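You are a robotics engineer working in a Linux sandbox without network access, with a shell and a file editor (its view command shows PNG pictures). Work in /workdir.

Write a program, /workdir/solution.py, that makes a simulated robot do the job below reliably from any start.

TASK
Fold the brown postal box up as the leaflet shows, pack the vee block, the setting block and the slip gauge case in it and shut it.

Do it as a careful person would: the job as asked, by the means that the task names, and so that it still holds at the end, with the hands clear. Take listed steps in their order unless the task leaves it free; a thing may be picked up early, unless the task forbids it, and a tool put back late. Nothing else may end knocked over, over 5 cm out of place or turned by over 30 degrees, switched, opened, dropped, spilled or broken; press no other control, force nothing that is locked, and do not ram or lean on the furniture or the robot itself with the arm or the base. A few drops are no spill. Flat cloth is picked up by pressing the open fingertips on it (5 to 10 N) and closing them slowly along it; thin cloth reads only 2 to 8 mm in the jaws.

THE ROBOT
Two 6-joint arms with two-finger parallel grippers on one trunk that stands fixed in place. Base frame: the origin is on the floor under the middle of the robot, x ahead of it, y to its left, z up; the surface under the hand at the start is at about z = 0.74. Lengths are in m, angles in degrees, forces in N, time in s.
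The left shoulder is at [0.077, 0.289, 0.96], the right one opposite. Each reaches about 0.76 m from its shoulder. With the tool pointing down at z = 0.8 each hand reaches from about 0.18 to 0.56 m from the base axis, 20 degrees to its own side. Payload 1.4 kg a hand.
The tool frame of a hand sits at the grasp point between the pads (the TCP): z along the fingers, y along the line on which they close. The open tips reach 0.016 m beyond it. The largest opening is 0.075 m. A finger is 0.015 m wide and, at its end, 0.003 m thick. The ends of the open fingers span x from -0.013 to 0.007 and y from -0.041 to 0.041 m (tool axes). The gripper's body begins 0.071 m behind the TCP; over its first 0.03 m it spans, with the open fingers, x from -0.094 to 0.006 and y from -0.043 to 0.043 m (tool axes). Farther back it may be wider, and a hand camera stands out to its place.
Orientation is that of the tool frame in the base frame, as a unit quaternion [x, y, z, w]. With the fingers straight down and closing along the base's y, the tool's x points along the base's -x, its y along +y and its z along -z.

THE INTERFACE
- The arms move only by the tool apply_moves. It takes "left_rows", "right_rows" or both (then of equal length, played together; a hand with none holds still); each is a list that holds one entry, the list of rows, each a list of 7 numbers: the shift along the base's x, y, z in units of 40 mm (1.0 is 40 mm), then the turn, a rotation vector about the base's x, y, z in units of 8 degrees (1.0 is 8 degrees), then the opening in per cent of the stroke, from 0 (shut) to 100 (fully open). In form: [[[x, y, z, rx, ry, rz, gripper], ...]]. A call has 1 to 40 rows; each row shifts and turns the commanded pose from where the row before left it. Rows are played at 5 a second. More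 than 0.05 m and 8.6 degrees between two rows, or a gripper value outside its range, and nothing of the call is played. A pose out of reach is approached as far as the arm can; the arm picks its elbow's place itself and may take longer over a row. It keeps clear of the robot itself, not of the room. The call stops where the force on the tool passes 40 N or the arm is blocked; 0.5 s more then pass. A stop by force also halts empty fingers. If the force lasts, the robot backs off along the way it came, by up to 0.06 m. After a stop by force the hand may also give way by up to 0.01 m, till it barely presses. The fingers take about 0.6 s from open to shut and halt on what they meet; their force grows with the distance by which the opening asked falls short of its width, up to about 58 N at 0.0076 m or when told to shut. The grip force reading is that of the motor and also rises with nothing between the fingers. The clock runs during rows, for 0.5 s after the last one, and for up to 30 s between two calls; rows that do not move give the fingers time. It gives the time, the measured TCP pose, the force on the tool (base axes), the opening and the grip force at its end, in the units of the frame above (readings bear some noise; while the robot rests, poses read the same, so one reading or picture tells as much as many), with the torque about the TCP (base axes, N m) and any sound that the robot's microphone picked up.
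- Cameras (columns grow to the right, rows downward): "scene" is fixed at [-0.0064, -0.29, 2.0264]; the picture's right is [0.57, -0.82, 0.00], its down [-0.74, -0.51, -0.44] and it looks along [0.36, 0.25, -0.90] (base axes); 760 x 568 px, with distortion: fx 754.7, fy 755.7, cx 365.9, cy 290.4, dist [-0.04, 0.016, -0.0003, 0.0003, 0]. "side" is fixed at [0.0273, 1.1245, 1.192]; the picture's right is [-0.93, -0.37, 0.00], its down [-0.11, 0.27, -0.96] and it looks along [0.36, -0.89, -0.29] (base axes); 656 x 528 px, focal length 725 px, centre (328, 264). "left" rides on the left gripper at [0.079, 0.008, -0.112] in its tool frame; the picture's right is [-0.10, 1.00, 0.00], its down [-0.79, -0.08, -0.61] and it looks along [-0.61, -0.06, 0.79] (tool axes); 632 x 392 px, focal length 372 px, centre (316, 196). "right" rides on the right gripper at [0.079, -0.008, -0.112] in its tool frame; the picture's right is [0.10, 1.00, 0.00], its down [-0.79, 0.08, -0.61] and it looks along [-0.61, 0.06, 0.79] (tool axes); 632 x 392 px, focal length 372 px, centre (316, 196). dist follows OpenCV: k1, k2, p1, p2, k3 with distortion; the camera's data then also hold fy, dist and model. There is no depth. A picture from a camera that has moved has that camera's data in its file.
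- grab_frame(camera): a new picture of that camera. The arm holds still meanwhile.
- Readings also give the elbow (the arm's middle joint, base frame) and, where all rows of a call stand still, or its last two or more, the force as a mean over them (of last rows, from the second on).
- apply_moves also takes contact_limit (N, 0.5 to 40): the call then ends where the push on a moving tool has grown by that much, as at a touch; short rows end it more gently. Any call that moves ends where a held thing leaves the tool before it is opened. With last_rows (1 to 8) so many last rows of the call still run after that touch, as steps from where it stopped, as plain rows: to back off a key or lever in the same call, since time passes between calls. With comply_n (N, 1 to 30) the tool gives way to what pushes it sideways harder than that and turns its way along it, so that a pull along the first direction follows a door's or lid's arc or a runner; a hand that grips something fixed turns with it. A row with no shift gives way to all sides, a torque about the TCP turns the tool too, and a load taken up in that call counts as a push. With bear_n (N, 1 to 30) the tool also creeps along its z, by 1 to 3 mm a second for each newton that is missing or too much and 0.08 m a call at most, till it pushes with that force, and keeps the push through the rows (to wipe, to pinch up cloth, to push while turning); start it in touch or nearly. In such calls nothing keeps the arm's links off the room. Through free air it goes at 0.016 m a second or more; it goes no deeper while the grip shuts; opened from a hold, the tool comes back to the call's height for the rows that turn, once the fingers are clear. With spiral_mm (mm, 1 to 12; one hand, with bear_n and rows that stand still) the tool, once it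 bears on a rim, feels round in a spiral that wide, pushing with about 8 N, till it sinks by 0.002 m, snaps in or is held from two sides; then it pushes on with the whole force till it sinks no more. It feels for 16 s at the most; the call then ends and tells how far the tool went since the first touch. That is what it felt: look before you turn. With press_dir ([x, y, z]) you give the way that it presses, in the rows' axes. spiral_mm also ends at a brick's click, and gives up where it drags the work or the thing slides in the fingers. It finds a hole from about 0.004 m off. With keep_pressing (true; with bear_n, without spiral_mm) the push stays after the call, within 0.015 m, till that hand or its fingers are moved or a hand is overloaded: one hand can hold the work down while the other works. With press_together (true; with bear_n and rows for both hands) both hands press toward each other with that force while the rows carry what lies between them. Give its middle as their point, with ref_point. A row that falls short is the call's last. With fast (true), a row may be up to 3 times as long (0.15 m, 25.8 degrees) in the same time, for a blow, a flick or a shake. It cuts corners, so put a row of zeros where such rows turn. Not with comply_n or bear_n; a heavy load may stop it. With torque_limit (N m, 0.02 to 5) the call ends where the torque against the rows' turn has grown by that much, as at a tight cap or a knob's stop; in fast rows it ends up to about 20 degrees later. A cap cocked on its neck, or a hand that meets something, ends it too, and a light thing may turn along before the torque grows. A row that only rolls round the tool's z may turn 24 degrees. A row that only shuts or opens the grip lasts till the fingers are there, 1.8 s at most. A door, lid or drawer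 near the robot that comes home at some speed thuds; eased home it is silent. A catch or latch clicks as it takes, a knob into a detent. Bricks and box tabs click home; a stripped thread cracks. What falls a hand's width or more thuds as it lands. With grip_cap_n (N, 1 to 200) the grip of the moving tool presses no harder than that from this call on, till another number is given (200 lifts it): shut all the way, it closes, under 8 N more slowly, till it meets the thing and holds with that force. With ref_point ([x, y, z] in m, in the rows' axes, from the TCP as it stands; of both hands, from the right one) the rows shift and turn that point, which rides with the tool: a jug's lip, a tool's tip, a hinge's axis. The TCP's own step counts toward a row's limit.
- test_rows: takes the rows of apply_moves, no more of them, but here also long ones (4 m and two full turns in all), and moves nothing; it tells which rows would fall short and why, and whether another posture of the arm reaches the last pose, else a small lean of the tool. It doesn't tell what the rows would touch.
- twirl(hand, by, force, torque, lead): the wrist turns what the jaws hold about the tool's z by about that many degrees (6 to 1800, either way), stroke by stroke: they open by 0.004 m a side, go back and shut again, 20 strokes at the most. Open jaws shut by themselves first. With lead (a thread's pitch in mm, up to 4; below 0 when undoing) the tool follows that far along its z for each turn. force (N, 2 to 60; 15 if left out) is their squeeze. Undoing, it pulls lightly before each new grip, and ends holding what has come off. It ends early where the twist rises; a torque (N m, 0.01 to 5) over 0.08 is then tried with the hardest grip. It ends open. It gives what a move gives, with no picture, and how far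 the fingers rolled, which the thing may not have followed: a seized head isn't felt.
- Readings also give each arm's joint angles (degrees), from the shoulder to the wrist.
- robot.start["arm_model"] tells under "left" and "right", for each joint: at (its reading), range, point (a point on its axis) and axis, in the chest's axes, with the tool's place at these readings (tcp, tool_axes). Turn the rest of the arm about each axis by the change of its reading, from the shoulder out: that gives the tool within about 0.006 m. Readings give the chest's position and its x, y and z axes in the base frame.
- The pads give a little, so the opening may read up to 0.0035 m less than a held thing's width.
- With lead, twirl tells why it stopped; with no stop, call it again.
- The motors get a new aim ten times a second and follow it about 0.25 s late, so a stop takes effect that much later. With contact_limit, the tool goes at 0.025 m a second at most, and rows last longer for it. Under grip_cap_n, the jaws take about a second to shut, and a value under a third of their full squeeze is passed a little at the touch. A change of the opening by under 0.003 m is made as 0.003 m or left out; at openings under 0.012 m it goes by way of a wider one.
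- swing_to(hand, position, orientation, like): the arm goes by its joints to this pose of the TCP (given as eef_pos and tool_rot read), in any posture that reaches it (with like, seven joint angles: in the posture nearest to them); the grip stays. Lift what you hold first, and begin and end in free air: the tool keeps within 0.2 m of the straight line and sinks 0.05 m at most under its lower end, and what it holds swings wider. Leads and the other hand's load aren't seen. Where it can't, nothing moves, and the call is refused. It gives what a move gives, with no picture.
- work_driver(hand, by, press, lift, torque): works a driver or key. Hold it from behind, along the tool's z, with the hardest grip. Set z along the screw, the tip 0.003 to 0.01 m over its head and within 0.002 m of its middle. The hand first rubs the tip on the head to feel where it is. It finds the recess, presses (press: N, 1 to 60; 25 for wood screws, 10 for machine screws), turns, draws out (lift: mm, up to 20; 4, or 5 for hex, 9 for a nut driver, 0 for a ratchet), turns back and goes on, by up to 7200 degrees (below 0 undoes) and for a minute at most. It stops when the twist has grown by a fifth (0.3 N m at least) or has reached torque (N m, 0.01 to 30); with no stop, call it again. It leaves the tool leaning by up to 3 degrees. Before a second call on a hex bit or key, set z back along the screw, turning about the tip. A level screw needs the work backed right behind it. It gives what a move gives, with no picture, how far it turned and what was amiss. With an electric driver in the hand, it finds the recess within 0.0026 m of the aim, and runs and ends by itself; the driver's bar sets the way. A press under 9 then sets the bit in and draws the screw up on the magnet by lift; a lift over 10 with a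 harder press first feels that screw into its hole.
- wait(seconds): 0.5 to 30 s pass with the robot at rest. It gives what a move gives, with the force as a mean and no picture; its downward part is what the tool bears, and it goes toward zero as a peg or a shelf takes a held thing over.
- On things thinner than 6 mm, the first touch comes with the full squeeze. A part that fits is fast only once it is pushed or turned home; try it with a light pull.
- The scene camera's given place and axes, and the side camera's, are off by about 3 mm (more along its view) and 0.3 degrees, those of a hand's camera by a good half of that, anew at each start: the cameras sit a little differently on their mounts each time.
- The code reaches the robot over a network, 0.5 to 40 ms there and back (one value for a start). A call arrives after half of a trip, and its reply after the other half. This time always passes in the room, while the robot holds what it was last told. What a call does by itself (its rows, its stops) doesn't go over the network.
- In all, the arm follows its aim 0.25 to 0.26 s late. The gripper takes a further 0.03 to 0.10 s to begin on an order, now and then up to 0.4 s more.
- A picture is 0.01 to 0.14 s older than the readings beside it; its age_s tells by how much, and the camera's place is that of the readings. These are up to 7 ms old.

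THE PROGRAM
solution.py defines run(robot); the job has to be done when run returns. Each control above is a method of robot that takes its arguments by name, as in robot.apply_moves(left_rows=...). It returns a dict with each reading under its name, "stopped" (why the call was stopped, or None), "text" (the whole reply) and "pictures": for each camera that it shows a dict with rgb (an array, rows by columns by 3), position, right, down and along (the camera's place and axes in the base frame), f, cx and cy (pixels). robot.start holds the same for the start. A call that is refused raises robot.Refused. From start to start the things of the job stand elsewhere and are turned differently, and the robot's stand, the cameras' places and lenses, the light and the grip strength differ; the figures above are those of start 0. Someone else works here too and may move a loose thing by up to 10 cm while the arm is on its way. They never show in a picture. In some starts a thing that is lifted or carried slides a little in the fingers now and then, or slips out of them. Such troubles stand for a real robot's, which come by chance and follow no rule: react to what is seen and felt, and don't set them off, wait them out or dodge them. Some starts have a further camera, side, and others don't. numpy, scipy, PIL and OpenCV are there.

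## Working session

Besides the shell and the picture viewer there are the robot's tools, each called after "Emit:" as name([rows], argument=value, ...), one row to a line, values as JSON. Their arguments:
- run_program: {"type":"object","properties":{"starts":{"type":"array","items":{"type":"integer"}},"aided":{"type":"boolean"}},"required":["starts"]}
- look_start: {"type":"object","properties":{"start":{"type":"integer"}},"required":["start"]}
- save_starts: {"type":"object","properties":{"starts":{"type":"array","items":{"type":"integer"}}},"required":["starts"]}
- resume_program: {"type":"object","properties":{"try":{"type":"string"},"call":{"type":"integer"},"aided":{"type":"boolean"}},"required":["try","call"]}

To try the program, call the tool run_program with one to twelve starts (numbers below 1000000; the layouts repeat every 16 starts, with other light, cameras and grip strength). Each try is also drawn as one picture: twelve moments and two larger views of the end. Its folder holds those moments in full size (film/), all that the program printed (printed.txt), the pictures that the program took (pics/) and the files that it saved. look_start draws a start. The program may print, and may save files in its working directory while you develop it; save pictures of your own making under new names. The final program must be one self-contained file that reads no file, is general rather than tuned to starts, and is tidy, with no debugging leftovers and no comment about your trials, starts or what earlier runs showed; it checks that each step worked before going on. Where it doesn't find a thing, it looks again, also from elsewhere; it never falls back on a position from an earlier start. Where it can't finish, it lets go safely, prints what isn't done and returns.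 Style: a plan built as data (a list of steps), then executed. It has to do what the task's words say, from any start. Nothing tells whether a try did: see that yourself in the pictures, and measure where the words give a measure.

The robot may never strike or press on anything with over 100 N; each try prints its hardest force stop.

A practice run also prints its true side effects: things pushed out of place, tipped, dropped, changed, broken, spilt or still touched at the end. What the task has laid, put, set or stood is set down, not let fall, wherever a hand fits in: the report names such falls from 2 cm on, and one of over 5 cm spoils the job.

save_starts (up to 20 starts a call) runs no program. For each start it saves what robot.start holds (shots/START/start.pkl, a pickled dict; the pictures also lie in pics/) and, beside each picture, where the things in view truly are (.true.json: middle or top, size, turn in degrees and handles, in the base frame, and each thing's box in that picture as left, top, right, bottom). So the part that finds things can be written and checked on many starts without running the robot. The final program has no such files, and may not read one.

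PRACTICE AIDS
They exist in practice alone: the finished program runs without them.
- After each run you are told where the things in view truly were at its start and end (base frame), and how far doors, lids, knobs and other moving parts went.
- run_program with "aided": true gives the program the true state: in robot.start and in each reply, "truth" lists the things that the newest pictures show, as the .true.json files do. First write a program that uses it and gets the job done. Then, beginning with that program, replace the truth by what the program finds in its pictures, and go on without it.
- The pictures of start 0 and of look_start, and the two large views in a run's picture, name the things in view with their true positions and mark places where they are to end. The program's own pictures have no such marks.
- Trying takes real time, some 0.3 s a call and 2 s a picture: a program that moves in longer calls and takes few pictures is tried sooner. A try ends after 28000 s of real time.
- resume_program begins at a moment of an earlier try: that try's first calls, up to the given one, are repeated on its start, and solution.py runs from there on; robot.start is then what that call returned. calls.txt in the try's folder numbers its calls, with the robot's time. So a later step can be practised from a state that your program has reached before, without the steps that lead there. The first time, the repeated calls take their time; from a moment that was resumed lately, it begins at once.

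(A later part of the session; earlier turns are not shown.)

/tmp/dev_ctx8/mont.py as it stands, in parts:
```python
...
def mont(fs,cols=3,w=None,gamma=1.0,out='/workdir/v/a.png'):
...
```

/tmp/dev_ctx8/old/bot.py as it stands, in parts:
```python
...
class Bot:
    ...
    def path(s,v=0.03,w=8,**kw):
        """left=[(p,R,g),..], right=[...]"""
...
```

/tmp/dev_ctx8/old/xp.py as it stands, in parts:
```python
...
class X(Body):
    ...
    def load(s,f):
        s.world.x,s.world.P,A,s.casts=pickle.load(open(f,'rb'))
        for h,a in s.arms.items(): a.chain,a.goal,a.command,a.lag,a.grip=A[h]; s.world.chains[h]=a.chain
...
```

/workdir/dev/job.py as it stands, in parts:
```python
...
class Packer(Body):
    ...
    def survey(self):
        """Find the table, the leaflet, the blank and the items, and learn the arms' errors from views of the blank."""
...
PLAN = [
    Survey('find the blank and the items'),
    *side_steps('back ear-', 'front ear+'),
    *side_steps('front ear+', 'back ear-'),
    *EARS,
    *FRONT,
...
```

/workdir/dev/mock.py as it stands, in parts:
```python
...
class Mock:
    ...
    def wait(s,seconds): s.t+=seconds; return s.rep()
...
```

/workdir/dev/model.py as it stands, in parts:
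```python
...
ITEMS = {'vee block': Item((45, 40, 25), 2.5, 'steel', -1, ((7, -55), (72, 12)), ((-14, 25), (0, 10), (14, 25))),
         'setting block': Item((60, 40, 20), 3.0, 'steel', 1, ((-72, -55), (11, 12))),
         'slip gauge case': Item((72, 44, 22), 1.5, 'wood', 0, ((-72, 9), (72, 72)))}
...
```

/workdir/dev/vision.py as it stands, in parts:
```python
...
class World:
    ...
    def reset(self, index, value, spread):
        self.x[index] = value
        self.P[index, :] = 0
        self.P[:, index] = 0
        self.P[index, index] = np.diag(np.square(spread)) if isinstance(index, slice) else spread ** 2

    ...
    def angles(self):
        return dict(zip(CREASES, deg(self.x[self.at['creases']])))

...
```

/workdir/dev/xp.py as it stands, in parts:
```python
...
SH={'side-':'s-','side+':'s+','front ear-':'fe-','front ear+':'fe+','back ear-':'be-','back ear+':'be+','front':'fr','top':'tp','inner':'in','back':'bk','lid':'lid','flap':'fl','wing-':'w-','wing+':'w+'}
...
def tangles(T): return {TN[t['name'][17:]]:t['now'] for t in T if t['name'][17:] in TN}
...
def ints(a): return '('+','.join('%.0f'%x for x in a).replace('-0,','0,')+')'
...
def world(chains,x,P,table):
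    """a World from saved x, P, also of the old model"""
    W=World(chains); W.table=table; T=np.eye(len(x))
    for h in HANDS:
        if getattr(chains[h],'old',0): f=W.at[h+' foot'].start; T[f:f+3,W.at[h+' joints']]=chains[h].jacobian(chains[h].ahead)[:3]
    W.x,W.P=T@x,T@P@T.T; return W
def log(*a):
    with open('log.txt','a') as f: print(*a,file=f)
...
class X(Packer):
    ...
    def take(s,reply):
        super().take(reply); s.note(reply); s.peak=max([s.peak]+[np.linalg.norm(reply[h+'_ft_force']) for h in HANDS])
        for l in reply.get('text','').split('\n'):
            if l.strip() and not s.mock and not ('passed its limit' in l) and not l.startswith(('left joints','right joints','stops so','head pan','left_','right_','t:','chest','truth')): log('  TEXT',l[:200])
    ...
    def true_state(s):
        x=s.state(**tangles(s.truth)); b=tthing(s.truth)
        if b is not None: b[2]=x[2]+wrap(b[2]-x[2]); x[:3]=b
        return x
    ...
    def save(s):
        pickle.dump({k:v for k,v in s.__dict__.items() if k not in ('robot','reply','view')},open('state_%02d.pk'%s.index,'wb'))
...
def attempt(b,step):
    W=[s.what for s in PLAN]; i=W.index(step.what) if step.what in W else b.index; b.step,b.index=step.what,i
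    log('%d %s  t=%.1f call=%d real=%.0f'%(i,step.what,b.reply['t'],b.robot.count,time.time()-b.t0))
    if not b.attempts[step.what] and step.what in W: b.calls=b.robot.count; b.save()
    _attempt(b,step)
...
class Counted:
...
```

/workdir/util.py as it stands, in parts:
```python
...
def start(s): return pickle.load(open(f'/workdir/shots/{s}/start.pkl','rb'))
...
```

```bash
cd /workdir && cat dev/moves.py
```

```text
from motion import *


def hand_axes(fingers, camera_side):
    z = unit(fingers)
    x = unit(np.array(camera_side, float) - z * (z @ camera_side))
    return np.c_[x, cross_matrix(z) @ x, z]


def pose(tip, R, opening, finger=0, **how):
    """A key from lengths in mm; with `finger` (+1 or -1 along the tool's y) the place is that finger's tip."""
    return Key((np.array(tip, float) - R[:, 1] * finger * opening / 2) / 1000, R, opening / 1000, **how)


def on_panel(name, angles, out, along=0.0, above=0.0):
    """A point (mm) given from the middle of a panel's crease, and the panel's axes: out, along, above."""
    middle, way = HINGES[name]
    R, t = panel_frame(name, angles)
    axes = R @ np.c_[cross_matrix(UP) @ way, way, UP]
    return (R @ middle + t) * 1000 + axes @ [out, along, above], axes


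def pinch(name, angles, out, along, slant, camera, opening, above=0.0, roll=0.0, **how):
    """The fingers on both faces of a panel, pointing at its crease but for the slant."""
    tip, axes = on_panel(name, angles, out, along, above)
    c, s = math.cos(rad(slant)), math.sin(rad(slant))
    R = about(axes[:, 1], roll) @ hand_axes(axes @ [-c, s, 0], axes @ [s, c, 0] * camera)
    return pose(tip, R, opening, **how)


def variants(way, **choices):
    return [way(**dict(zip(choices, values))) for values in product(*choices.values())]


def pins(us, vs, best, force):
    """Press the blank onto the table with the shut fingers, near the line along which it will be pushed."""
    def way(spot, lean, yaw):
        down = pose((*spot, 3), spin(rad([*lean, 0])) @ Rz(yaw) @ DOWN, 0, push=-force * UP)
        return 0.2 * np.hypot(*lean) + 0.08 * math.dist(spot, best), [down.but(shift=50 * UP), down.but(shift=4 * UP), down]
    return variants(way, spot=product(us, vs), lean=product((-22, 0, 22), repeat=2), yaw=range(0, 360, 45))


def flicks(name, length, places, leans, tilt_cost, now, stages):
    """Push on a panel's edge, towards its crease, and carry it up by friction through stages of
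    (angles, distance from the crease, force inwards, force down)."""
    out, along = on_panel(name, {}, 0)[1].T[:2]
    force, height = stages[0][2], on_panel(name, now, length)[0][2]
    under = min(height - 3, 10) if height > 8 else 1.5
    stages = [stage for stage in stages[:-3] if on_panel(name, stage[0], length)[0][2] > height + 5] + stages[-3:]

    def way(place, tilt, camera, lean):
        R = about(out, tilt) @ about(np.cross(UP, out), lean) @ hand_axes(-UP, camera * along)

        def at(angles, s, inward, down=-1.0, above=-under, **how):
            return pose(on_panel(name, angles, s, place, above)[0], R, 60, np.sign(R[:, 1] @ out), push=-inward * out - down * UP, **how)
        if height > 8:
            meet = [at(now, length, 0, 0, pace=0.6), at(now, length, 0.6 * force, 0.25 * force, pace=0.6)]
            near = meet[0].but(shift=12 * out)
        else:
            near, *meet = (at({}, length + 8, 0, 2, pace=0.5), at({}, length, force, 3, pace=0.6, pause=2), at({}, length, 3, 9, pause=2),
                           at({}, length, force, 3, note='feel'), at({}, length, force, 0))
        clear = at(*stages[-3][:2], 0, 0, -22)
        return tilt_cost * abs(tilt) + 0.3 * abs(lean - leans[0]) + 0.05 * abs(place), [
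            near.but(shift=45 * UP), near.but(shift=8 * UP, note='settle'), near, *meet,
            *[at(*stage, pace=0.6) for stage in stages[:-1]], at(*stages[-1], above=-1.5, pause=4), clear, clear.but(shift=35 * UP)]
    return variants(way, place=places, tilt=(-20, -12, -6, 0, 6, 12, 20), camera=(-1, 1), lean=leans)


def lifts(ear, angles):
    length, place = 49 if 'front' in ear else 47.2, -4 * np.sign(HINGES[ear][0][0] * HINGES[ear][1][0])
    return flicks(ear, length, [place], (4.5, 2, 8), 2.0, angles, [({ear: a}, length - inset, *push) for a, inset, *push in (
        (13, 0, 6.5), (26, 0, 5.5, 1), (42, 1, 4, 2.5), (60, 5, 2.4, 1.5), (80, 11, 1.7, 0), (112, 13, 1.4, 0))])


def wall(front, top, inner):
    return {'front': front, 'top': top, 'inner': inner}


def raises(angles):
    return flicks('inner', 35.6, (-12, 0, 12), (16, 10), 0.4, angles, [(wall(front, bend, bend), *push) for front, bend, *push in (
        (18, 6, 35.6, 5), (35, 10, 35.6, 4.5), (52, 10, 33, 3.5), (72, 10, 28, 3.5), (90, 10, 22, 3.5))])


def ajar(angle):
    """The back and the lid when the lid has come up that far from flat."""
    back = min(0.58 * angle, 90)
    return {'back': back, 'lid': angle - back}


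def hoists(angles):
    return flicks('flap', 30.2, (-40, 0, 40), (20, 12), 0.4, angles, [({'back': back, 'lid': lid}, *push) for back, lid, *push in (
        (16, 10, 30, 2), (26, 24, 26, 2), (36, 34, 20, 1.5), (50, 42, 15, 1.3), (70, 48, 12, 1.3))])


def hauls(ear, angles):
    """Stand a side up by its lifted ear, and turn the ear back so that it won't prop the side."""
    side = PANELS[ear][0]
    outward = np.sign(HINGES[ear][0][0] * HINGES[ear][1][0])
    first, (hinge, axis) = angles[side], HINGES[side]

    def way(start, end, camera, bend):
        def at(a, e, slant, torque=0.0, g=0, above=0, **how):
            key = pinch(ear, {ear: e, side: a}, 24, 5 * outward, -slant * outward, camera, g, above, **how)
            swing = np.cross(axis, key.tip - hinge)
            return key._replace(tip=key.tip + 0.008 * key.R[:, 2], push=torque * swing / (swing @ swing))
        off = np.clip(angles[ear] - bend, -30, 30)
        wide, last = at(first, bend, start, 0, 36 + 0.8 * abs(off), 0.4 * off).but(back=3), at(65, -5, end, 0, 36, pause=1)
        return 0.08 * abs(start - 30) + 0.08 * abs(end - 60) + 0.1 * abs(bend - 65), [
            wide.but(back=45), wide, at(first, bend, start, 0, 24, pace=0.4), at(first, bend, start, pause=2, note='pinched'),
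            at(30 + 0.65 * first, bend - 5, (2 * start + end) / 3, 0.16), at(60 + 0.3 * first, bend - 20, (start + 2 * end) / 3, 0.16),
            at(88, 10, end, 0.12), at(105, -50, end, 0.12, pause=3), at(65, -5, end), last, last.but(back=45)]
    return variants(way, start=range(-10, 40 if first < 20 else 100, 20), end=(60, 75, 90, 105), camera=(-1, 1),
                    bend=(60, 75) if first < 20 else [angles[ear]])


def lifted(angles, by):
    """The creases when the lid has been pushed up by so many degrees."""
    back = min(angles['back'] + 0.58 * by, 90)
    return {**angles, 'back': back, 'lid': angles['back'] + angles['lid'] + by - back}


def lid_grasps(upper):
    """Slants and camera sides that keep the fingers' broad side off the lid."""
    if not upper:
        return list(product((-30, -15, 0, 15, 30), (-1, 1)))
    return [(-upper * slant, upper) for slant in (30, 45, 60, 75, 90)] + [(-upper * slant, -upper) for slant in (25, 40, 55)]


def rolls(name, angles):
    """Pinch a wing or the flap of the raised lid and roll it in."""
    now, upper = angles['back'] + angles['lid'], np.sign(HINGES[name][1][1])

    def way(along, grasp, early, lifts, top):
        def at(by, a, g=0, **how):
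            return pinch(name, {**lifted(angles, by), name: a}, 17, along, *grasp, g, squeeze=45, **how)
        (first, last), start, rest = lifts, angles[name] + early, 0.5 * top
        grip = at(first, start, pause=2, note='pinched')

        def behind(by, gap, opening, **how):
            tip, axes = on_panel(name, lifted(angles, by), 17, along, -gap - early / 5)
            return pose(tip, grip.R, opening, -np.sign(grip.R[:, 1] @ axes[:, 2]), **how)
        wide, free = behind(0, 15, 60), at(max(last, 20 - now) if last < 0 else 0.6 * last, rest, 30, pause=1)._replace(R=at(last, rest).R)
        return 0.1 * early + 0.2 * (140 - top) + 0.05 * abs(first - 15), [
            wide.but(back=45), wide, behind(first, 2, 40), behind(first, 2, 16, pace=0.3), grip,
            *[at(*both) for both in np.linspace((first, start), (last, top), 5)[1:-1]],
            at(last, top, pause=4), at(last, (top + rest) / 2), at(last, rest), at(last, rest, 20), free, free.but(back=45)]
    if name == 'flap':
        return variants(way, along=(-30, 0, 30), grasp=lid_grasps(upper), early=(20, 35),
                        lifts=[(6, -34), (6, -17)], top=np.r_[131, 139] - 0.15 * now)
    return variants(way, along=[38 * upper], grasp=lid_grasps(upper), early=(15, 30, 45),
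                    lifts=[(by, by) for by in (8, 20, 35)], top=(120, 140))


def presses(angles):
    """Press on the top of the front wall with the shut fingers."""
    def way(place, across, along, yaw):
        on = pose((place, -66.5, 43), Ry(along) @ Rx(across) @ Rz(yaw) @ DOWN, 0)
        return 0.5 * abs(across) + 0.2 * abs(along) + 0.05 * abs(place), [
            on.but(shift=45 * UP), on.but(shift=6 * UP, note='settle'), on, on.but(push=-7 * UP, pause=1, note='borne'),
            on.but(push=-27 * UP, pause=3), on, on.but(shift=45 * UP)]
    return variants(way, place=(-30, 0, 30), across=(-12, 0, 12), along=(-15, 0, 15), yaw=(90, 270))


def levels(angles):
    """Press the tray back down when the box has come to rest on its lid."""
    def way(lean, yaw):
        keys = [pose(1000 * put(bend('back', -share * angles['back']), on_blank((0, 25))) + 4 * UP, Rx(-lean) @ Rz(yaw) @ DOWN, 0, pace=0.4)
                for share in (1.3, 0.8, 0.4, 0.1)]
        return 0.2 * abs(lean - 30), [keys[0].but(back=50), *keys, keys[-1].but(back=70)]
    return variants(way, lean=(20, 30, 40), yaw=range(0, 360, 45))


def crimps(ear, angles):
    """Sweep an ear round with one finger while the other keeps outside the side, then squeeze the two flat together."""
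    hinge, axes = on_panel(ear, {PANELS[ear][0]: 90}, 0)
    out, inward = axes[:, 0], axes[:, 2]
    now = rad(angles[ear])

    def way(lean, tilt):
        R = about(out, lean) @ about(np.cross(UP, out), tilt) @ hand_axes(-UP, -out)

        def at(beyond, within, opening, push=(0, 0), **how):
            return pose(hinge - 5 * UP + beyond * out + within * inward, R, opening, np.sign(R[:, 1] @ inward),
                        push=push[0] * out + push[1] * inward, squeeze=8, **how)
        far = 36 + 0.4 * max(-tilt, 0)
        first = at(far, min(47 * math.sin(now) - 22, 0), 14)
        free, last = at(20, 20, 34, pause=1), at(-30, -24, 0).but(shift=6 * UP)
        return 0.3 * abs(lean) + 0.2 * abs(tilt), [
            first.but(back=50), first, at(far, 0, 14, (0, 1)), at(far - 8, 16, 30, (-1, 1)), at(far / 2 - 10, 26, 42, (-1.5, 0)),
            at(-18, 22, 36, (-1.5, -1), pace=0.7), at(-24, 12, 18, (-1, 0), pace=0.4), at(-24, 5, 0, (-1, 0), pause=5),
            at(-24, 18, 30, pace=0.5), at(0, 24, 38), free, free.but(back=32), last.but(back=26), last,
            last.but(shift=17.5 * inward, push=3.5 * inward, pause=2), last, last.but(back=45)]
    return variants(way, lean=(-12, 0, 12), tilt=(-30, -15, 0, 15, 30))


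def strokes(angles, stages, leanings, ending):
    """Lead the inner wall with one finger, while the other keeps outside the front, through stages of (front, top, inner,
    the first's distance from the crease, share of the lean, the other's distance from the front, force inwards, force down)."""
    now = np.array([angles[name] for name in wall(0, 0, 0)])

    def way(tilt, camera, leaning):
        upright = Ry(tilt) @ hand_axes(-UP, (camera, 0, 0))

        def at(front, top, inner, out=stages[0][3], lean=1, slack=None, inward=0, down=0, above=-2, **how):
            tip, R = on_panel('inner', wall(front, top, inner), out, 0, above)[0], Rx(lean * leaning) @ upright
            foot, axes = on_panel('front', {'front': front}, 0, 0, -1.5)
            opening = 50 if slack is None else (tip - foot) @ axes[:, 2] / abs(R[:, 1] @ axes[:, 2]) + slack
            return pose(tip, R, opening, np.sign(R[1, 1]), push=np.array([0, inward, -down]), pace=0.5 if down < 8 else 0.22,
                        pause=1, squeeze=16, **how)
        first = at(*now, note='settle', above=-18)
        return 0.3 * abs(tilt) + 0.3 * (leanings[0] - leaning), [
            first.but(back=40), first, at(*(now + stages[0][:3]) / 2), *[at(*stage) for stage in stages], *ending(at, upright)]
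    return variants(way, tilt=(-24, -12, 0, 12, 24), camera=(-1, 1), leaning=leanings)


def bends(angles):
    """Stand the front up and bend its top over onto the ears."""
    def stage(creases, push):
        bent = 0, angles['top'], angles['inner']
        return *np.maximum(creases, bent), 25 - sum(bent) / 16, 1, None, push[0] * max(1 - sum(bent) / 60, 0.25), push[1]
    return strokes(angles, [stage(*both) for both in (
        ((70, 8, 5), (2, 0)), ((90, 16, 12), (5, 1)), ((90, 32, 19), (5, 3)), ((90, 45, 27), (2, 5.5)), ((88, 80, 20), (-1.5, 9)),
        ((88, 90, 25), (-2, 14)), ((88, 90, 25), (-2, 14)), ((80, 75, 10), (0, 2)))], (16, 8),
        lambda at, _: [at(60, 57, 2, above=-20), at(60, 57, 2, above=-20).but(back=40)])


def tucks(lever, angles):
    """Catch the front between the fingers and stand it up, roll the inner wall down over the ears, and rock the shut
    fingers so that they drive its tabs into the slots. The inner finger sets out `lever` mm from the crease."""
    rest, first = angles['top'] + angles['inner'], max(angles['front'] + 8, 64)

    def stage(front, curl, out, lean, slack, inward, extra=0):
        strain = max(curl - rest, 8)
        top, dip = min(54 + 0.7 * strain, 90), rad(front + rest + strain - 180)
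        spring = 6 * min(strain / 70, 1) * (math.cos(dip) + 0.3 * math.sin(dip))
        return front, top, rest + strain - top, out, lean, slack, inward, spring + extra

    def ending(at, R):
        first, low, rocked = (pose((0, -68.2 - lean / 8, 9), Rx(-lean) @ R, 0, squeeze=45) for lean in (6, -1, 21))
        rock = [rocked.but(push=-12 * UP, pace=0.5, pause=2), rocked.but(push=-6 * UP),
                rocked.but(push=-3 * UP, pause=1, squeeze=3), low.but(pause=1, squeeze=3)]
        return [first.but(12, push=-2.5 * UP, pace=0.4, squeeze=16), first.but(push=-2.5 * UP, pause=4, squeeze=16, note='doubled'),
                first.but(push=-2 * UP, pause=2), low.but(push=2 * UP, pause=4), low.but(pause=2, squeeze=3), low.but(pause=3), *rock,
                low.but(pause=3, note='pinched'), *rock, low.but(30, pause=2), low.but(30, back=58)]
    return strokes(angles, [
        stage(first, 180 - first, lever, 1, 16, 0.5), stage(first, 180 - first, lever, 1, 1, 2),
        stage(77, 118, min(lever, 22), 0.7, 0, 3), stage(87, 122, 21, 0.35, 0, 3), stage(89, 135, 22, 0.15, 1, 1),
        stage(90, 146, 25, 0.1, 2, -1), stage(90, 154, 27, 0, 3.5, -1, 1)], (36, 30, 24), ending)


def steers(angles, handles, frames, down):
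    """Pinch the box by a standing side or ear and take it through frames, bearing down on it."""
    def way(name, along, slant, camera, steep):
        place = (18, along) if 'side' in name else (24, 5 * np.sign(HINGES[name][0][0] * HINGES[name][1][0]))
        upright = {**angles, name: 93 if angles[name] > 74 else angles[name] + steep}

        def at(opening, **how):
            return pinch(name, upright, *place, slant, camera, opening, squeeze=45 if down else 30, **how)
        wide, last = at(35 + 1.2 * steep), at(30, pause=1).within(frames[-1])
        return 0.1 * abs(slant) + 0.1 * steep, [
            wide.but(back=45), wide, at(0, pause=2, note='pinched'), *[at(0).within(frame)._replace(push=-down * UP) for frame in frames],
            at(0, pause=1).within(frames[-1]), last, last.but(back=45)]
    return variants(way, name=handles, along=(-35, 0, 35), slant=range(-45, 46, 15), camera=(-1, 1), steep=(5, 20, 32))


def squares(side, angles):
    return steers(angles, [side], [(np.eye(3), np.zeros(3))], 0)


def slides(angles, handles, now, goal):
    """Slide the box from one (x, y, yaw) to another."""
    return steers(angles, handles, [relative(frame_at(*place), frame_at(*now)) for place in np.linspace(now, goal, 5)[1:]], 0)


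def rocks(crease, by, angles):
    """Rock the tray over a crease and back, so that the table bends up the panel beyond it."""
    return steers(angles, ['side-', 'side+'], [bend(crease, -by * s) for s in (0.25, 0.5, 0.75, 1, 1, 1, 0.75, 0.5, 0.25, 0)], 5)


def rakes(name, length, anchor, top, angles):
    """Press one finger on the card inside a standing panel, and with the other bend the panel over to `top` degrees."""
    out, along = on_panel(name, {}, 0)[1].T[:2]
    raised = [{key: s * angles[key] for key in ('back', 'lid')} for s in ((1, 0.6, 0.3, 0) if 'wing' in name else (0,))]
    hold, first = min(length - 4, 0.6 * anchor), min(anchor, 60 - length * math.cos(rad(angles[name])))

    def way(place, tilt, camera):
        def at(lean, opening, down=0, inward=0, state={}, above=1.5, anchor=anchor, **how):
            R = about(out, tilt) @ about(np.cross(UP, out), -lean) @ hand_axes(-UP, camera * along)
            tip = on_panel(name, state, -anchor, place, 1.5)[0] + (above - 1.5) * UP
            return pose(tip, R, opening, -np.sign(R[:, 1] @ out), push=-down * UP - inward * out, squeeze=22, **how)

        def over(angle, **how):
            span = anchor + hold * np.exp(1j * rad(angle))
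            push = np.interp(angle, (125, 150, 175), (13, 21, 26)), np.interp(angle, (120, 170), (0, 5))
            return at(deg(np.angle(span)), abs(span), *push, **how)
        near = [at(3, 75, state=state, above=7, anchor=first) for state in raised]
        clear = [at(18, 75, state=state, above=8) for state in raised[::-1]]
        return 0.3 * abs(tilt) + 0.05 * abs(place), [
            near[0].but(shift=45 * UP), *near, near[-1].but(note='settle'), at(3, 75, above=6), at(3, 75, above=0), at(3, 75, 16, -2.5),
            at(3, anchor + 0.25 * length, 16, -1.5, pace=0.25, pause=2), at(18, 0.95 * anchor + 0.4 * length, 15, -1.5, pace=0.6),
            over(95, pace=0.5), over(120, pace=0.2), *[over(angle, pace=0.4, pause=1) for angle in range(135, top, 15)], over(top, pause=8),
            over(top - 20), at(26, 70, 14, -2, pace=0.3, pause=2), at(18, 75, 14, -2.5), *clear, clear[-1].but(shift=45 * UP)]
    return variants(way, place=(-20, 0, 20), tilt=(-24, -12, 0, 12, 24), camera=(-1, 1))


def over(item, R):
    """A pose near one with these axes from which the camera sees an item steeply and whole."""
    excess = max(deg(math.asin(-R[2, 0])) - 20, 0)
    R = about(R[:, 1], excess) @ R
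    rise = 10 + excess / 2 + 35 * abs(R[2, 1])
    return pose(item.size[2] / 2 * UP, R, 75).but(back=75 + 3 * excess, shift=(15 + 3 * excess) * R[:, 0] + rise * UP)


def landing(item):
    """The frame in which an item is let go so that it lies flat at the origin: one on edge is tipped past its balance."""
    if not item.on_edge():
        return np.eye(3), np.zeros(3)
    return Rx(-48), -(item.size[2] * np.eye(3) + item.size[1] * Rx(-48))[:, 1] / 2000


def hands_over(item, lying, goal, rise, skews=(0,)):
    """Take an item that lies at one frame and set it down at another, `rise` mm above the table on the way.
    Jaws that close askew turn it square."""
    def way(camera, lean, turn, quarter, skew):
        R = Ry(camera * lean) @ hand_axes(-UP, (camera, 0, 0))
        low = pose((8 * R[0, 2], 0, item.size[2] - 15 if item.on_edge() else 4 + 6 * abs(R[0, 2])), R, 0, squeeze=50)
        start, end = (lying[0] @ Rz(quarter + skew), lying[1]), (goal[0] @ Rz(turn), goal[1])
        swing, loose = unspin(end[0] @ start[0].T), min(item.size[0], item.size[1] + 3) + 7
        gate = end[1] + unit(start[1] - end[1]) * min(0.16, 0.8 * math.dist(start[1], end[1]))
        if end[1][2] > CARD / 2 and gate[1] > 0.07:
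            gate = np.array([math.copysign(0.16, gate[0]), 0.07, 0])

        def high(share, place, **how):
            return low.but(shift=rise * UP, push=item.weight * UP, **how).within((spin(share * swing) @ start[0], place * [1, 1, 0]))
        above, beside = [loose + 3] * 2 if lying[1][2] > CARD / 2 else [75, 75 if skew else loose + 16]
        take = [over(item, R), low.but(above, shift=28 * UP, note='settle'), low.but(beside), low.but(pause=4, note='gripped')]
        leave = [low.but(push=-2 * UP, pace=0.5, pause=1, note='set_down'), low.but(loose, pause=3), low.but(loose, shift=80 * UP)]
        return 0.15 * abs(lean - 5) + 0.3 * abs(skew) + quarter / 30, [
            *[key.within(start) for key in take], high(0, start[1], note='trim'), high(0.5, (start[1] + gate) / 2),
            high(1, gate, note='trim'), high(1, end[1], note='trim'), *[key.within(landing(item)).within(end) for key in leave]]
    return variants(way, camera=(-1, 1), lean=range(-25, 46, 5 if len(skews) == 1 else 10), turn=(0, 180),
                    quarter=range(0, 180, round(deg(item.period()))), skew=skews)


def packs(item, start):
    return hands_over(item, start, (np.eye(3), item.slot()), 48)


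def nudges(item, start, turn, stroke, bearing):
    """Push an item along the table with the shut fingers; the push and the arm's bearing are turned so far from its length."""
    frame, face = (start[0] @ Rz(turn), start[1]), np.abs(Rz(turn)[:2, 0]) @ item.size[:2] / 2

    def way(heading, lean, roll):
        R = Rz(bearing - turn + heading) @ Ry(-lean) @ Rz(roll) @ DOWN
        balls = 1000 * ((FINGER_BALLS[:, :3] * [1, np.sign(R[0, 1]), 1] - TIP * UP) @ R.T + FINGER_BALLS[:, 3:] * [1, 0, -1])
        lead = max(map(tuple, balls[balls[:, 2] < item.size[2] - 10]))
        on = pose((-face - lead[0], 3 * R[1, 2] - lead[1], 11), R, 0)
        drag = item.weight * (np.array([0.4, 0, 0]) + np.array([0.7, 0, -2.2]) * max(-R[0, 2], 0))
        return 0.1 * lean + 0.1 * lead[0], [key.within(frame) for key in (
            over(item, R), on.but(shift=(-9, 0, 35)), on.but(shift=(-10, 0, 10), note='settle'), on.but(shift=(-10, 0, 0)),
            on.but(pace=0.3), *[on.but(shift=(by, 0, 0), push=drag, pace=0.6, pause=1) for by in (4, stroke)],
            on.but(shift=(stroke - 8, 0, 4)), on.but(back=30, shift=(stroke - 8, 0, 45)))]
    return variants(way, heading=range(-32, 33, 8), lean=(10, 30, 45, 55, 62), roll=range(0, 360, 90))


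def draws(shift, force=6):
    """Press on the blank with the shut fingers and draw it along the table."""
    pull = 0.55 * force * unit(shift) - force * UP

    def way(heading, lean, roll):
        on = pose((0, 30, 3), Rz(heading) @ Ry(-lean) @ Rz(roll) @ DOWN, 0)
        return 0.1 * lean, [
            on.but(shift=60 * UP), on.but(shift=8 * UP, note='settle'), on.but(shift=-2 * UP, pace=0.3), on.but(push=-force * UP),
            on.but(push=pull), on.but(shift=shift, push=pull, pace=0.6, pause=3), on.but(shift=shift, push=-force * UP),
            on.but(shift=shift), on.but(shift=shift + 60 * UP)]
    return variants(way, heading=range(0, 360, 20), lean=(0, 20, 40), roll=range(0, 360, 90))


def shuts(angles):
    """Stroke the lid over so that the back wall leads, nip the flap in with the other finger, and press the lid home."""
    back, lid = angles['back'], angles['lid']
    stages = [(85, 5, 120), (90, 15, 118), (90, 30, 115), (90, 45, 112, 0.8), (90, 58, 110, 0.6)] if lid < 30 else [
        (back + 8, lid + 2, 62), (75, max(lid, 56), 64), (88, 60, 76, 0.8), (90, 64, 92, 0.6)]

    def way(camera, tilt, leaning, place):
        def at(spot, lean, opening=0, push=(0, 0), **how):
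            R = Rx(-lean) @ Ry(tilt) @ hand_axes(-UP, (camera, 0, 0))
            return pose((place, *spot[-2:]), R, opening, np.sign(R[1, 1]), push=np.array([0.0, *push]), squeeze=10, **how)

        def behind(back, lid, out, share=1.0, gap=4, **how):
            return at(on_panel('lid', {'back': back, 'lid': lid}, out, 0, -gap)[0], share * leaning, **how)

        def hook(back, gap, **how):
            key = behind(back, lid, 135, 0.8, 1.5, **how)
            return key._replace(tip=key.tip + 0.024 * key.R[:, 2] + [0, gap / 1000, 0])
        first, *rise = [behind(back, lid, stages[0][2], gap=25)] if back + lid > 75 else [
            hook(back, 22), *[hook(angle, 0, push=(-1, 0)) for angle in np.linspace(back, 80 - lid, 4)]]
        return 0.3 * abs(tilt) + 0.2 * (40 - leaning) + 0.05 * abs(place), [
            first.but(back=40), first, *rise, *[behind(*stage, pace=0.6) for stage in stages], at((-10, 81), 14, 0, (-0.5, -1)),
            at((-10, 81), 12, 66, (-0.5, -1), pause=2), at((-10, 81), -6, 66, (0, -1), pace=0.5, pause=1),
            at((-10, 81), -11, 56, (1, -1), pace=0.3), at((-10, 81), -17, 46, (1.5, -1), pace=0.3, pause=2),
            at((-13, 68), -25, 41, (1.5, -1.5), pace=0.3), at((-17, 55), -26, 41, (1.5, -2), pace=0.4, pause=2),
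            at((-22, 50), -14, 44, (1, -2), pace=0.5), at((-24, 51), 12, 48, (0, -2), pause=1),
            at((-24, 43), 10, 48, (0, -3.5), pace=0.5, pause=2), at((-24, 60), 10, 48), at((0, 140), 10, 48)]
    return variants(way, camera=(-1, 1), tilt=(-24, -12, 0, 12, 24), leaning=(30, 40), place=(-30, 0, 30))


def gazes(target, distance, roll):
    """Point a hand's camera at a place (base frame), with the hand rolled about that far."""
    def way(pitch, yaw, extra):
        R = Rz(yaw) @ Ry(-pitch) @ Rz(roll + extra) @ DOWN
        tip = target - R @ (np.array([-0.35, 0, 0.93]) * distance + [0.079, 0, -0.112 - TIP])
        return 0.1 * (abs(pitch - 10) + abs(extra)), [Key(tip, R, STROKE)]
    return variants(way, pitch=range(-10, 61, 10), yaw=range(-45, 46, 15), extra=(-20, 0, 20))
```

```bash
cd /workdir && ls runs/195_start32108/pics | grep png | awk -F_ '$1>470 && $1<590' | tr '\n' ' '; cat dev/mont.py; cat dev/jam.py; cat dev/sol.sh; cat dev/xp.py
```

```text
471_left.png 478_scene.png 479_left.png 480_right.png 484_scene.png 485_left.png 486_right.png 487_scene.png 489_left.png 493_scene.png 494_left.png 495_right.png 496_scene.png 498_right.png 512_scene.png 513_left.png 514_right.png 515_scene.png 516_scene.png 518_right.png 534_scene.png 535_left.png 536_right.png 537_scene.png 538_scene.png 540_right.png 552_scene.png 553_left.png 554_right.png 555_scene.png 557_left.png 562_scene.png 563_left.png 564_right.png 565_scene.png 567_right.png 571_scene.png 572_left.png 573_right.png 575_left.png 580_scene.png 581_left.png 582_right.png 583_scene.png 585_right.png 589_scene.png import sys,cv2,pickle,numpy as np,glob
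def load(f):
    if f.endswith('.pkl'): return pickle.load(open(f,'rb'))[0]['rgb'][...,::-1].copy()
    return cv2.imread(f)
def mont(fs,cols=3,w=None,gamma=1.0,out='/workdir/v/a.png'):
    ims=[]
    for f in fs:
        im=load(f) if isinstance(f,str) else f
        if gamma!=1: im=(255*(im/255.)**gamma).astype(np.uint8)
        ww=w or im.shape[1]; im=cv2.resize(im,(ww,int(im.shape[0]*ww/im.shape[1])),interpolation=cv2.INTER_AREA if ww<im.shape[1] else cv2.INTER_CUBIC)
        if isinstance(f,str): cv2.putText(im,f.split('/')[-1][:-4],(4,14),0,.5,(0,255,255),1)
        ims.append(im)
    h=max(i.shape[0] for i in ims);ww=max(i.shape[1] for i in ims)
    rows=-(-len(ims)//cols); o=np.zeros((rows*h,cols*ww,3),np.uint8)
    for k,i in enumerate(ims): o[k//cols*h:k//cols*h+i.shape[0],k%cols*ww:k%cols*ww+i.shape[1]]=i
    cv2.imwrite(out,o)
if __name__=='__main__':
    mont(sys.argv[4:],int(sys.argv[1]),int(sys.argv[2]),float(sys.argv[3]))
from xp import *
def wake(robot,**how):
    b=go(robot,resume=('190_start20053',18),last=0,**how)
    b.world.doubt(b.state(),.006,5); b.inspect(b.state(front=45,top=30,inner=20,**{'front ear+':86,'front ear-':86}),b.state(front=55,top=55,inner=60,**{'front ear+':110,'front ear-':110}))
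    log('true',{SH[k]:round(v) for k,v in tangles(b.truth).items() if abs(v)>3}); log('est ',{SH[k]:round(v) for k,v in b.world.angles().items() if abs(v)>3})
    return b
#!/bin/bash
cat > /workdir/solution.py <<F
import sys; sys.path[:0]=['/workdir/dev','/workdir']
from xp import *
$2
def run(robot): go(robot, $1)
F
"""development harness: logging subclass of Packer; AIDED uses the truth for the box"""
from job import *
import job, pickle, time
np.set_printoptions(precision=1,suppress=True,linewidth=200)
TN={'left side':'side-','right side':'side+','left back ear':'back ear-','right back ear':'back ear+','left front ear':'front ear-','right front ear':'front ear+','back wall':'back','front wall':'front','lid':'lid','lid flap':'flap','wall top':'top','inner wall':'inner','left lid wing':'wing-','right lid wing':'wing+'}
SH={'side-':'s-','side+':'s+','front ear-':'fe-','front ear+':'fe+','back ear-':'be-','back ear+':'be+','front':'fr','top':'tp','inner':'in','back':'bk','lid':'lid','flap':'fl','wing-':'w-','wing+':'w+'}
FINE=[]; FILM=[]
def tangles(T): return {TN[t['name'][17:]]:t['now'] for t in T if t['name'][17:] in TN}
def tthing(T,n='brown postal box'):
    b=[t for t in T if t['name']==n]
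    return np.array([*b[0]['centre'][:2],rad(b[0]['yaw']+90*(n=='vee block'))]) if b else None
def ints(a): return '('+','.join('%.0f'%x for x in a).replace('-0,','0,')+')'
def overlay(W,v):
    W.aim(v); pts,px,n,sw,free=W.edges(v); im=(255*(v.rgb[...,::-1]/255.)**.7).astype(np.uint8)
    for (x,y),f in zip(px,free): cv2.circle(im,(int(round(x)),int(round(y))),1,(255,0,0) if f else (0,0,255),-1)
    return im
def push(arm):
    p,R,points,axes=arm.chain.forward(arm.q)
    return np.linalg.lstsq(np.cross(axes,p+TIP*R[:,2]-points)/STIFFNESS[:,None],arm.goal-arm.q,rcond=None)[0]
def _restore(c,d):
    c.__dict__.update(d)
    if 'ahead' not in d: c.old=True; c.ahead=c.inverse(c.foot+[.32,0,.8],DOWN)[0]
Chain.__setstate__=_restore
def world(chains,x,P,table):
    """a World from saved x, P, also of the old model"""
    W=World(chains); W.table=table; T=np.eye(len(x))
    for h in HANDS:
        if getattr(chains[h],'old',0): f=W.at[h+' foot'].start; T[f:f+3,W.at[h+' joints']]=chains[h].jacobian(chains[h].ahead)[:3]
    W.x,W.P=T@x,T@P@T.T; return W
def log(*a):
    with open('log.txt','a') as f: print(*a,file=f)
job.print=lambda *a:log(*[re.sub(r' \(the readings are.*|the force on the tool passed its ','',str(x)) for x in a])
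class X(Packer):
    n=0; mock=False; aided=False; detail=(); step=''; index=0
    def __init__(s,robot):
        super().__init__(robot); s.T={}; s.shown={}; s.t0=time.time(); s.batch=[]; s.peak=0
    def note(s,reply):
        for t in reply.get('truth') or []: s.T[t['name']]=t
    @property
    def truth(s): return list(s.T.values())
    def take(s,reply):
        super().take(reply); s.note(reply); s.peak=max([s.peak]+[np.linalg.norm(reply[h+'_ft_force']) for h in HANDS])
        for l in reply.get('text','').split('\n'):
            if l.strip() and not s.mock and not ('passed its limit' in l) and not l.startswith(('left joints','right joints','stops so','head pan','left_','right_','t:','chest','truth')): log('  TEXT',l[:200])
    def view(s,c,reply=None):
        reply=reply or s.robot.grab_frame(camera=c); s.note(reply); v=super().view(c,reply); s.n+=1; v.n=s.n
        if not s.mock:
            p=dict(reply['pictures'][c]); p['rgb']=cv2.imencode('.png',p['rgb'])[1]
            pickle.dump(dict(name=c,pic=p,q=v.q,cast=v.cast,clear=np.packbits(v.clear>0),truth=s.truth,x=s.world.x.copy(),P=s.world.P.copy(),step=s.step,t=s.reply['t']),open(f'v{s.n:03d}.pk','wb'))
        return v
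    def true_state(s):
        x=s.state(**tangles(s.truth)); b=tthing(s.truth)
        if b is not None: b[2]=x[2]+wrap(b[2]-x[2]); x[:3]=b
        return x
    def diff(s,a,b,least=1.5):
        Rb=Rz(deg(b[2])); d=a-b
        return 'box%s'%ints([*(Rb.T@[*d[:2],0])[:2]*1000,deg(d[2])]),[k for k in SH if abs(deg(d[3+CREASES.index(k)]))>least]
    def st(s,tag,*hs):
        Rb,tb=s.world.box(); A=tangles(s.truth); ch=[k for k in SH if k in A and abs(A[k]-s.shown.get(k,0))>1.5]; s.shown.update({k:A[k] for k in ch})
        log(tag,*[f"{h[0]} d{ints(Rb.T@(s.measured(h).tip-s.wanted(h).tip)*1000)} F{ints(Rb.T@push(s.arms[h]))} g{s.arms[h].opening*1000:.0f}/{s.reply[h+'_finger_force']:.0f} a{ints(deg(Rb.T@unspin(s.measured(h).R@s.wanted(h).R.T)))}"+(" R"+ints(Rb.T@s.reply[h+"_ft_force"]) if np.linalg.norm(s.reply[h+"_ft_force"])>18 else "") for h in hs],s.diff(s.true_state(),s.state())[0],' '.join(f'{SH[k]}={A[k]:.0f}' for k in ch if k not in FINE),*[f'{A[k]:.1f}' for k in FINE],*([ints(10*on_panel('inner',A,38.6)[0][1:])] if 'inner' in FINE else []))
    def play(s,hand,way,**o):
        f0=np.array(s.reply[hand+'_ft_force']); Rb,tb=s.world.box(); loc=lambda k:ints(Rb.T@(k.tip-tb)*1000); a=loc(s.measured(hand))
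        try: super().play(hand,way,**o)
        except Trouble as e:
            m=re.search(r'row (\d+)',str(e)); r=min(int(m[1]),len(way))-1 if m else 0
            log('    STOP',hand[0],'rows',len(way),'fast'*('fast' in o),a,'->',loc(s.measured(hand)),'cmd',loc(s.key_at(hand,way[r][0])),'F0',ints(Rb.T@f0),'F',ints(Rb.T@s.reply[hand+'_ft_force']),'q',ints(deg(s.arms[hand].q)),'g%.0f'%(1000*s.arms[hand].opening)); raise
    def follow(s,hand,keys):
        if not any(d in s.step for d in s.detail): return super().follow(hand,keys)
        for k in keys: super().follow(hand,[k]); FILM and s.view(other(hand)); s.st('   '+ints(relative((k.R,k.tip),s.world.box())[1]*1000),hand)
    def work(s,ways,choice,item=None,outcome=None):
        k=ways()[choice.index][1][1] if choice.index is not None else None
        log('  %s %s%s room %.0f merit %.0f #%s'%(getattr(ways,'func',ways).__qualname__.replace('.<locals>','').replace('Packer.',''),choice.hand,'' if not item else ' '+item,choice.room,choice.merit,choice.index),ints([*s.pose()[:2]*1000,deg(s.pose()[2])]))
        super().work(ways,choice,item,outcome)
        if item and not s.mock and 'by_' in str(ways): s.view('scene'); log('    ',ints(ways.args[:2]) if 'push' in str(ways) else '',ints(s.places[item][:3]*[1000,1000,57.3]),'->',ints(tthing(s.truth,item)*[1000,1000,57.3]) if s.T else '')
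        if s.mock and item and 'push' in str(ways):
            t=s.T[item]; t['centre']=list(np.array(t['centre'])+Rz(deg(s.places[item][2])+ways.args[0]+np.random.normal(0,10))[:,0]*ways.args[1]/1000*np.random.uniform(.6,1.1)); t['yaw']+=np.random.normal(0,20); log('    ',ints(ways.args[:2]),ints(np.array(t['centre'])*1000))
        elif s.mock and item and 'touch' in str(ways):
            t=s.T[item]; c=np.array(t['centre']); c[:2]+=(ways.args[0]-c[:2])*np.random.uniform(.5,1); t['centre']=list(c); t['yaw']+=np.random.normal(0,15); log('    ',ints(c*1000))
        elif s.mock and item:
            K=ways()[choice.index][1]; F=s.world.box(); a,b=K[1].within(F),K[-1].within(F); t=s.T[item]; dy=deg(unspin(b.R@a.R.T)[2])
            t['centre']=list(b.tip+Rz(dy)@(np.array(t['centre'])-a.tip)); t['yaw']=deg(bearing(b.R[:,1]))+90*(item!='vee block'); log('    ',ints(a.tip[:2]*1000),'->',ints(b.tip[:2]*1000))
    def sight_box(s,hand): s.sight(hand)
    def sight_item(s,hand,item): s.sight(hand,item)
    def sight(s,hand,item=None):
        a=relative((np.eye(3),s.measured(hand).tip),s.world.box())[1]; was=s.places.get(item)
        if not s.mock: super().sight_item(hand,item) if item else super().sight_box(hand)
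        d=(relative((np.eye(3),s.measured(hand).tip),s.world.box())[1]-a)*1000 if not item else (s.places[item]-was)[:3]*[1000,1000,57]
        if abs(d).max()>2.5: log('    sight v%d corr'%s.n,ints(d))
    def inspect(s,before,after):
        n=s.n; x,P=s.world.x.copy(),s.world.P.copy()
        if s.mock: s.world.reset(slice(0,17),after,[.001,.001]+[.01]*15); return
        try: super().inspect(before,after)
        finally: pickle.dump(dict(views=list(range(n+1,s.n+1)),before=before,after=after,x=x,P=P,table=s.world.table,leaflet=s.leaflet,chains=s.world.chains,true=s.true_state(),est=s.state(),step=s.step,places=s.places),open(f'i{n+1:03d}.pk','wb'))
        t=s.true_state(); e=s.state(); bx,ch=s.diff(np.r_[e[:3],t[3:]],np.r_[after[:3],getattr(s,'was',before)[3:]],3); s.was=t; eb,ec=s.diff(e,t,5); g=lambda x,k:deg(x[3+CREASES.index(k)])
        ec=[k for k in ec if before[3+CREASES.index(k)]!=after[3+CREASES.index(k)] or (abs(g(e,k)-g(t,k))>14 and k not in ('top','inner'))]
        log('    => i%d'%(n+1),bx,*[f'{SH[k]}={g(t,k):.0f}' for k in ch],'peak %.0f'%s.peak,*(['| err',*[f'{SH[k]}{g(e,k)-g(t,k):+.0f}' for k in ec]] if ec else [])); s.peak=0
    def spot_items(s,view):
        if not s.mock:
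            r=super().spot_items(view)
            for n in r:
                if s.places[n][3] and n in s.step: R,t=relative(frame_at(*s.places[n]),s.world.box()); log('    lies at',ints([*t[:2]*1000,deg(unspin(R)[2])]),'v%d'%s.n)
            return r
        s.places.update({n:np.r_[tthing(s.truth,n),CARD*(math.dist(tthing(s.truth,n)[:2],s.pose()[:2])<.07)] for n in ITEMS}); return set(ITEMS)
    def save(s):
        pickle.dump({k:v for k,v in s.__dict__.items() if k not in ('robot','reply','view')},open('state_%02d.pk'%s.index,'wb'))
_attempt=job.attempt
def attempt(b,step):
    W=[s.what for s in PLAN]; i=W.index(step.what) if step.what in W else b.index; b.step,b.index=step.what,i
    log('%d %s  t=%.1f call=%d real=%.0f'%(i,step.what,b.reply['t'],b.robot.count,time.time()-b.t0))
    if not b.attempts[step.what] and step.what in W: b.calls=b.robot.count; b.save()
    _attempt(b,step)
job.attempt=attempt
class Counted:
    def __init__(s,r): s.r=r; s.count=0; s.start=r.start; s.Refused=r.Refused
    def __getattr__(s,k):
        def f(**a): s.count+=1; return getattr(s.r,k)(**a)
        return f
def go(robot,aided=False,resume=None,last=99,detail=(),plan=None,tries=None):
    plan=[s._replace(tries=tries or s.tries) for s in plan or PLAN]
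    if isinstance(resume,list): resume=min(resume,key=lambda r:abs(float(re.search(r'(?m)^%d .* t=(\S+)'%r[1],open('/workdir/runs/%s/log.txt'%r[0]).read())[1])-robot.start['t']))
    if resume:
        S=pickle.load(open('/workdir/shots/15/start.pkl','rb'))
        for k in ('arm_model','chest position'): robot.start.setdefault(k,S[k])
        waited='left_joint angles' not in robot.start
        if waited: robot.start.update(robot.wait(seconds=.5))
    b=X(Counted(robot))
    if resume:
        b.__dict__.update(pickle.load(open('/workdir/runs/%s/state_%02d.pk'%resume,'rb'))); b.__dict__.pop('packed',0); b.world=world(b.world.chains,b.world.x,b.world.P,getattr(b.world,'table',getattr(b,'table',0))); b.t0=time.time(); [setattr(c,'old',0) for c in b.world.chains.values()]; [setattr(a,'unsure',True) for a in b.arms.values()]; b.robot.count=b.calls+waited; b.index=[s.what for s in PLAN].index(b.step); b.step=''
    b.aided,b.detail,b.mock=aided,detail,type(robot).__name__=='Mock'
    left=execute(b,plan[b.index:last+1])
    log('LEFT',[s.what for s in left[:1]],'t=%.0f real=%.0f'%(b.reply['t'],time.time()-b.t0)); print('left:',[s.what for s in left[:1]])
    return b
```

```bash
cd /workdir && python3 - <<'E'
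import sys; sys.path.insert(0,'dev')
from mont import *
P='runs/195_start32108/pics/'
ims=[]
for n in (478,484,493,552,562,571,580,589):
    im=cv2.imread(P+'%d_scene.png'%n)[130:420,170:460].copy(); cv2.putText(im,str(n),(4,14),0,.5,(0,255,255),1); ims.append(im)
ims+= [P+'557_left.png',P+'575_left.png',P+'563_left.png',P+'564_right.png']
mont(ims,4,400,0.8)
E
```

```text
(no output)
```

View /workdir/v/a.png

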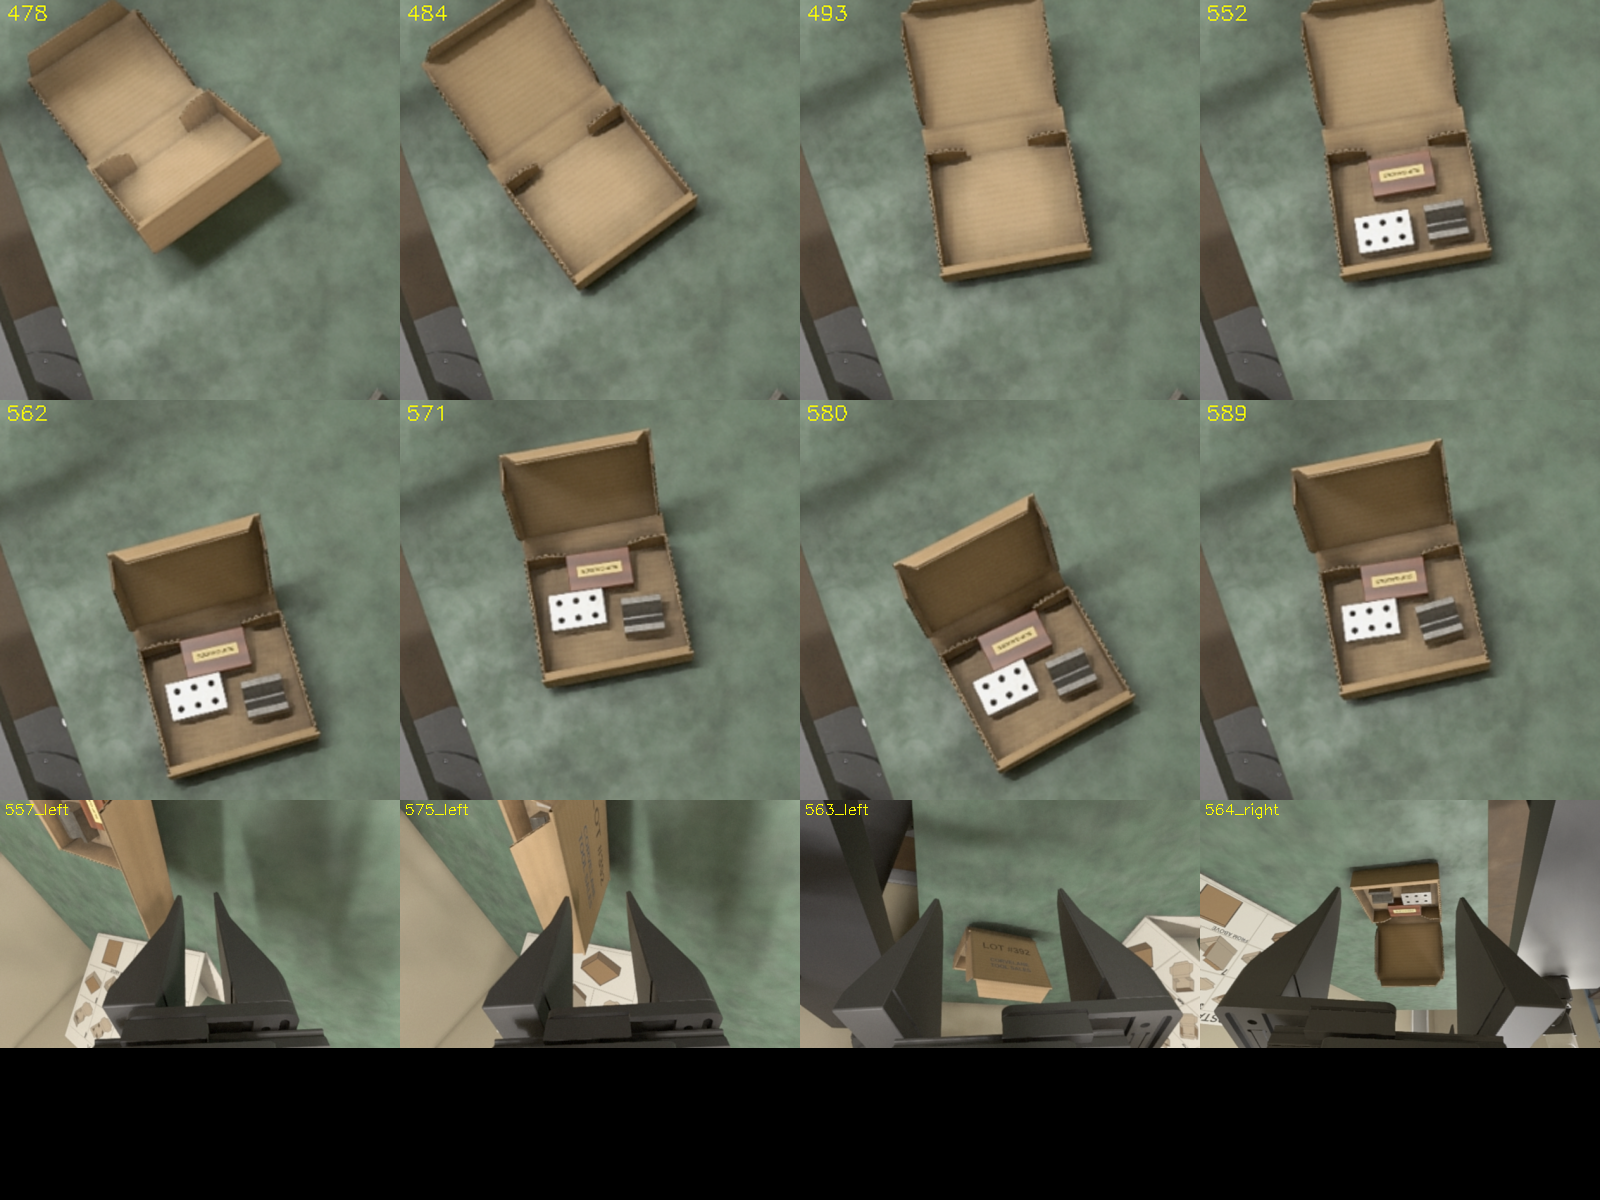

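```bash
cd /workdir
cat > dev/fresh.py <<'E'
from xp import *
def wake(robot,**how):
    S=pickle.load(open('/workdir/shots/15/start.pkl','rb'))
    for k in ('arm_model','chest position'): robot.start.setdefault(k,S[k])
    if 'left_joint angles' not in robot.start: robot.start.update(robot.wait(seconds=.5))
    b=X(Counted(robot)); b.take(b.robot.wait(seconds=.5)); b.step='wake'
    def fb(views,table):
        t=b.true_state(); b.world.reset(slice(0,17),t,[.003,.003]+[.03]*15); return t[:3]
    job.find_blank=fb
    b.survey(); b.__dict__.update(how)
    show(b); b.calls=b.robot.count; b.index=35; b.step=PLAN[35].what; b.save()
    return b
def show(b):
    log('true',{SH[k]:round(v) for k,v in tangles(b.truth).items() if abs(v)>3}); log('est ',{SH[k]:round(v) for k,v in b.world.angles().items() if abs(v)>3})
    log({n:ints(np.r_[b.T[n]['centre'],b.T[n]['yaw']/1000]*1000) for n in [*ITEMS,'brown postal box'] if n in b.T})
E
cat > solution.py <<'E'
import sys; sys.path[:0]=['/workdir/dev','/workdir']
from fresh import *
def run(robot):
    b=wake(robot,detail=('shut',))
    attempt(b,PLAN[35]); show(b)
E
```

```text
(no output)
```

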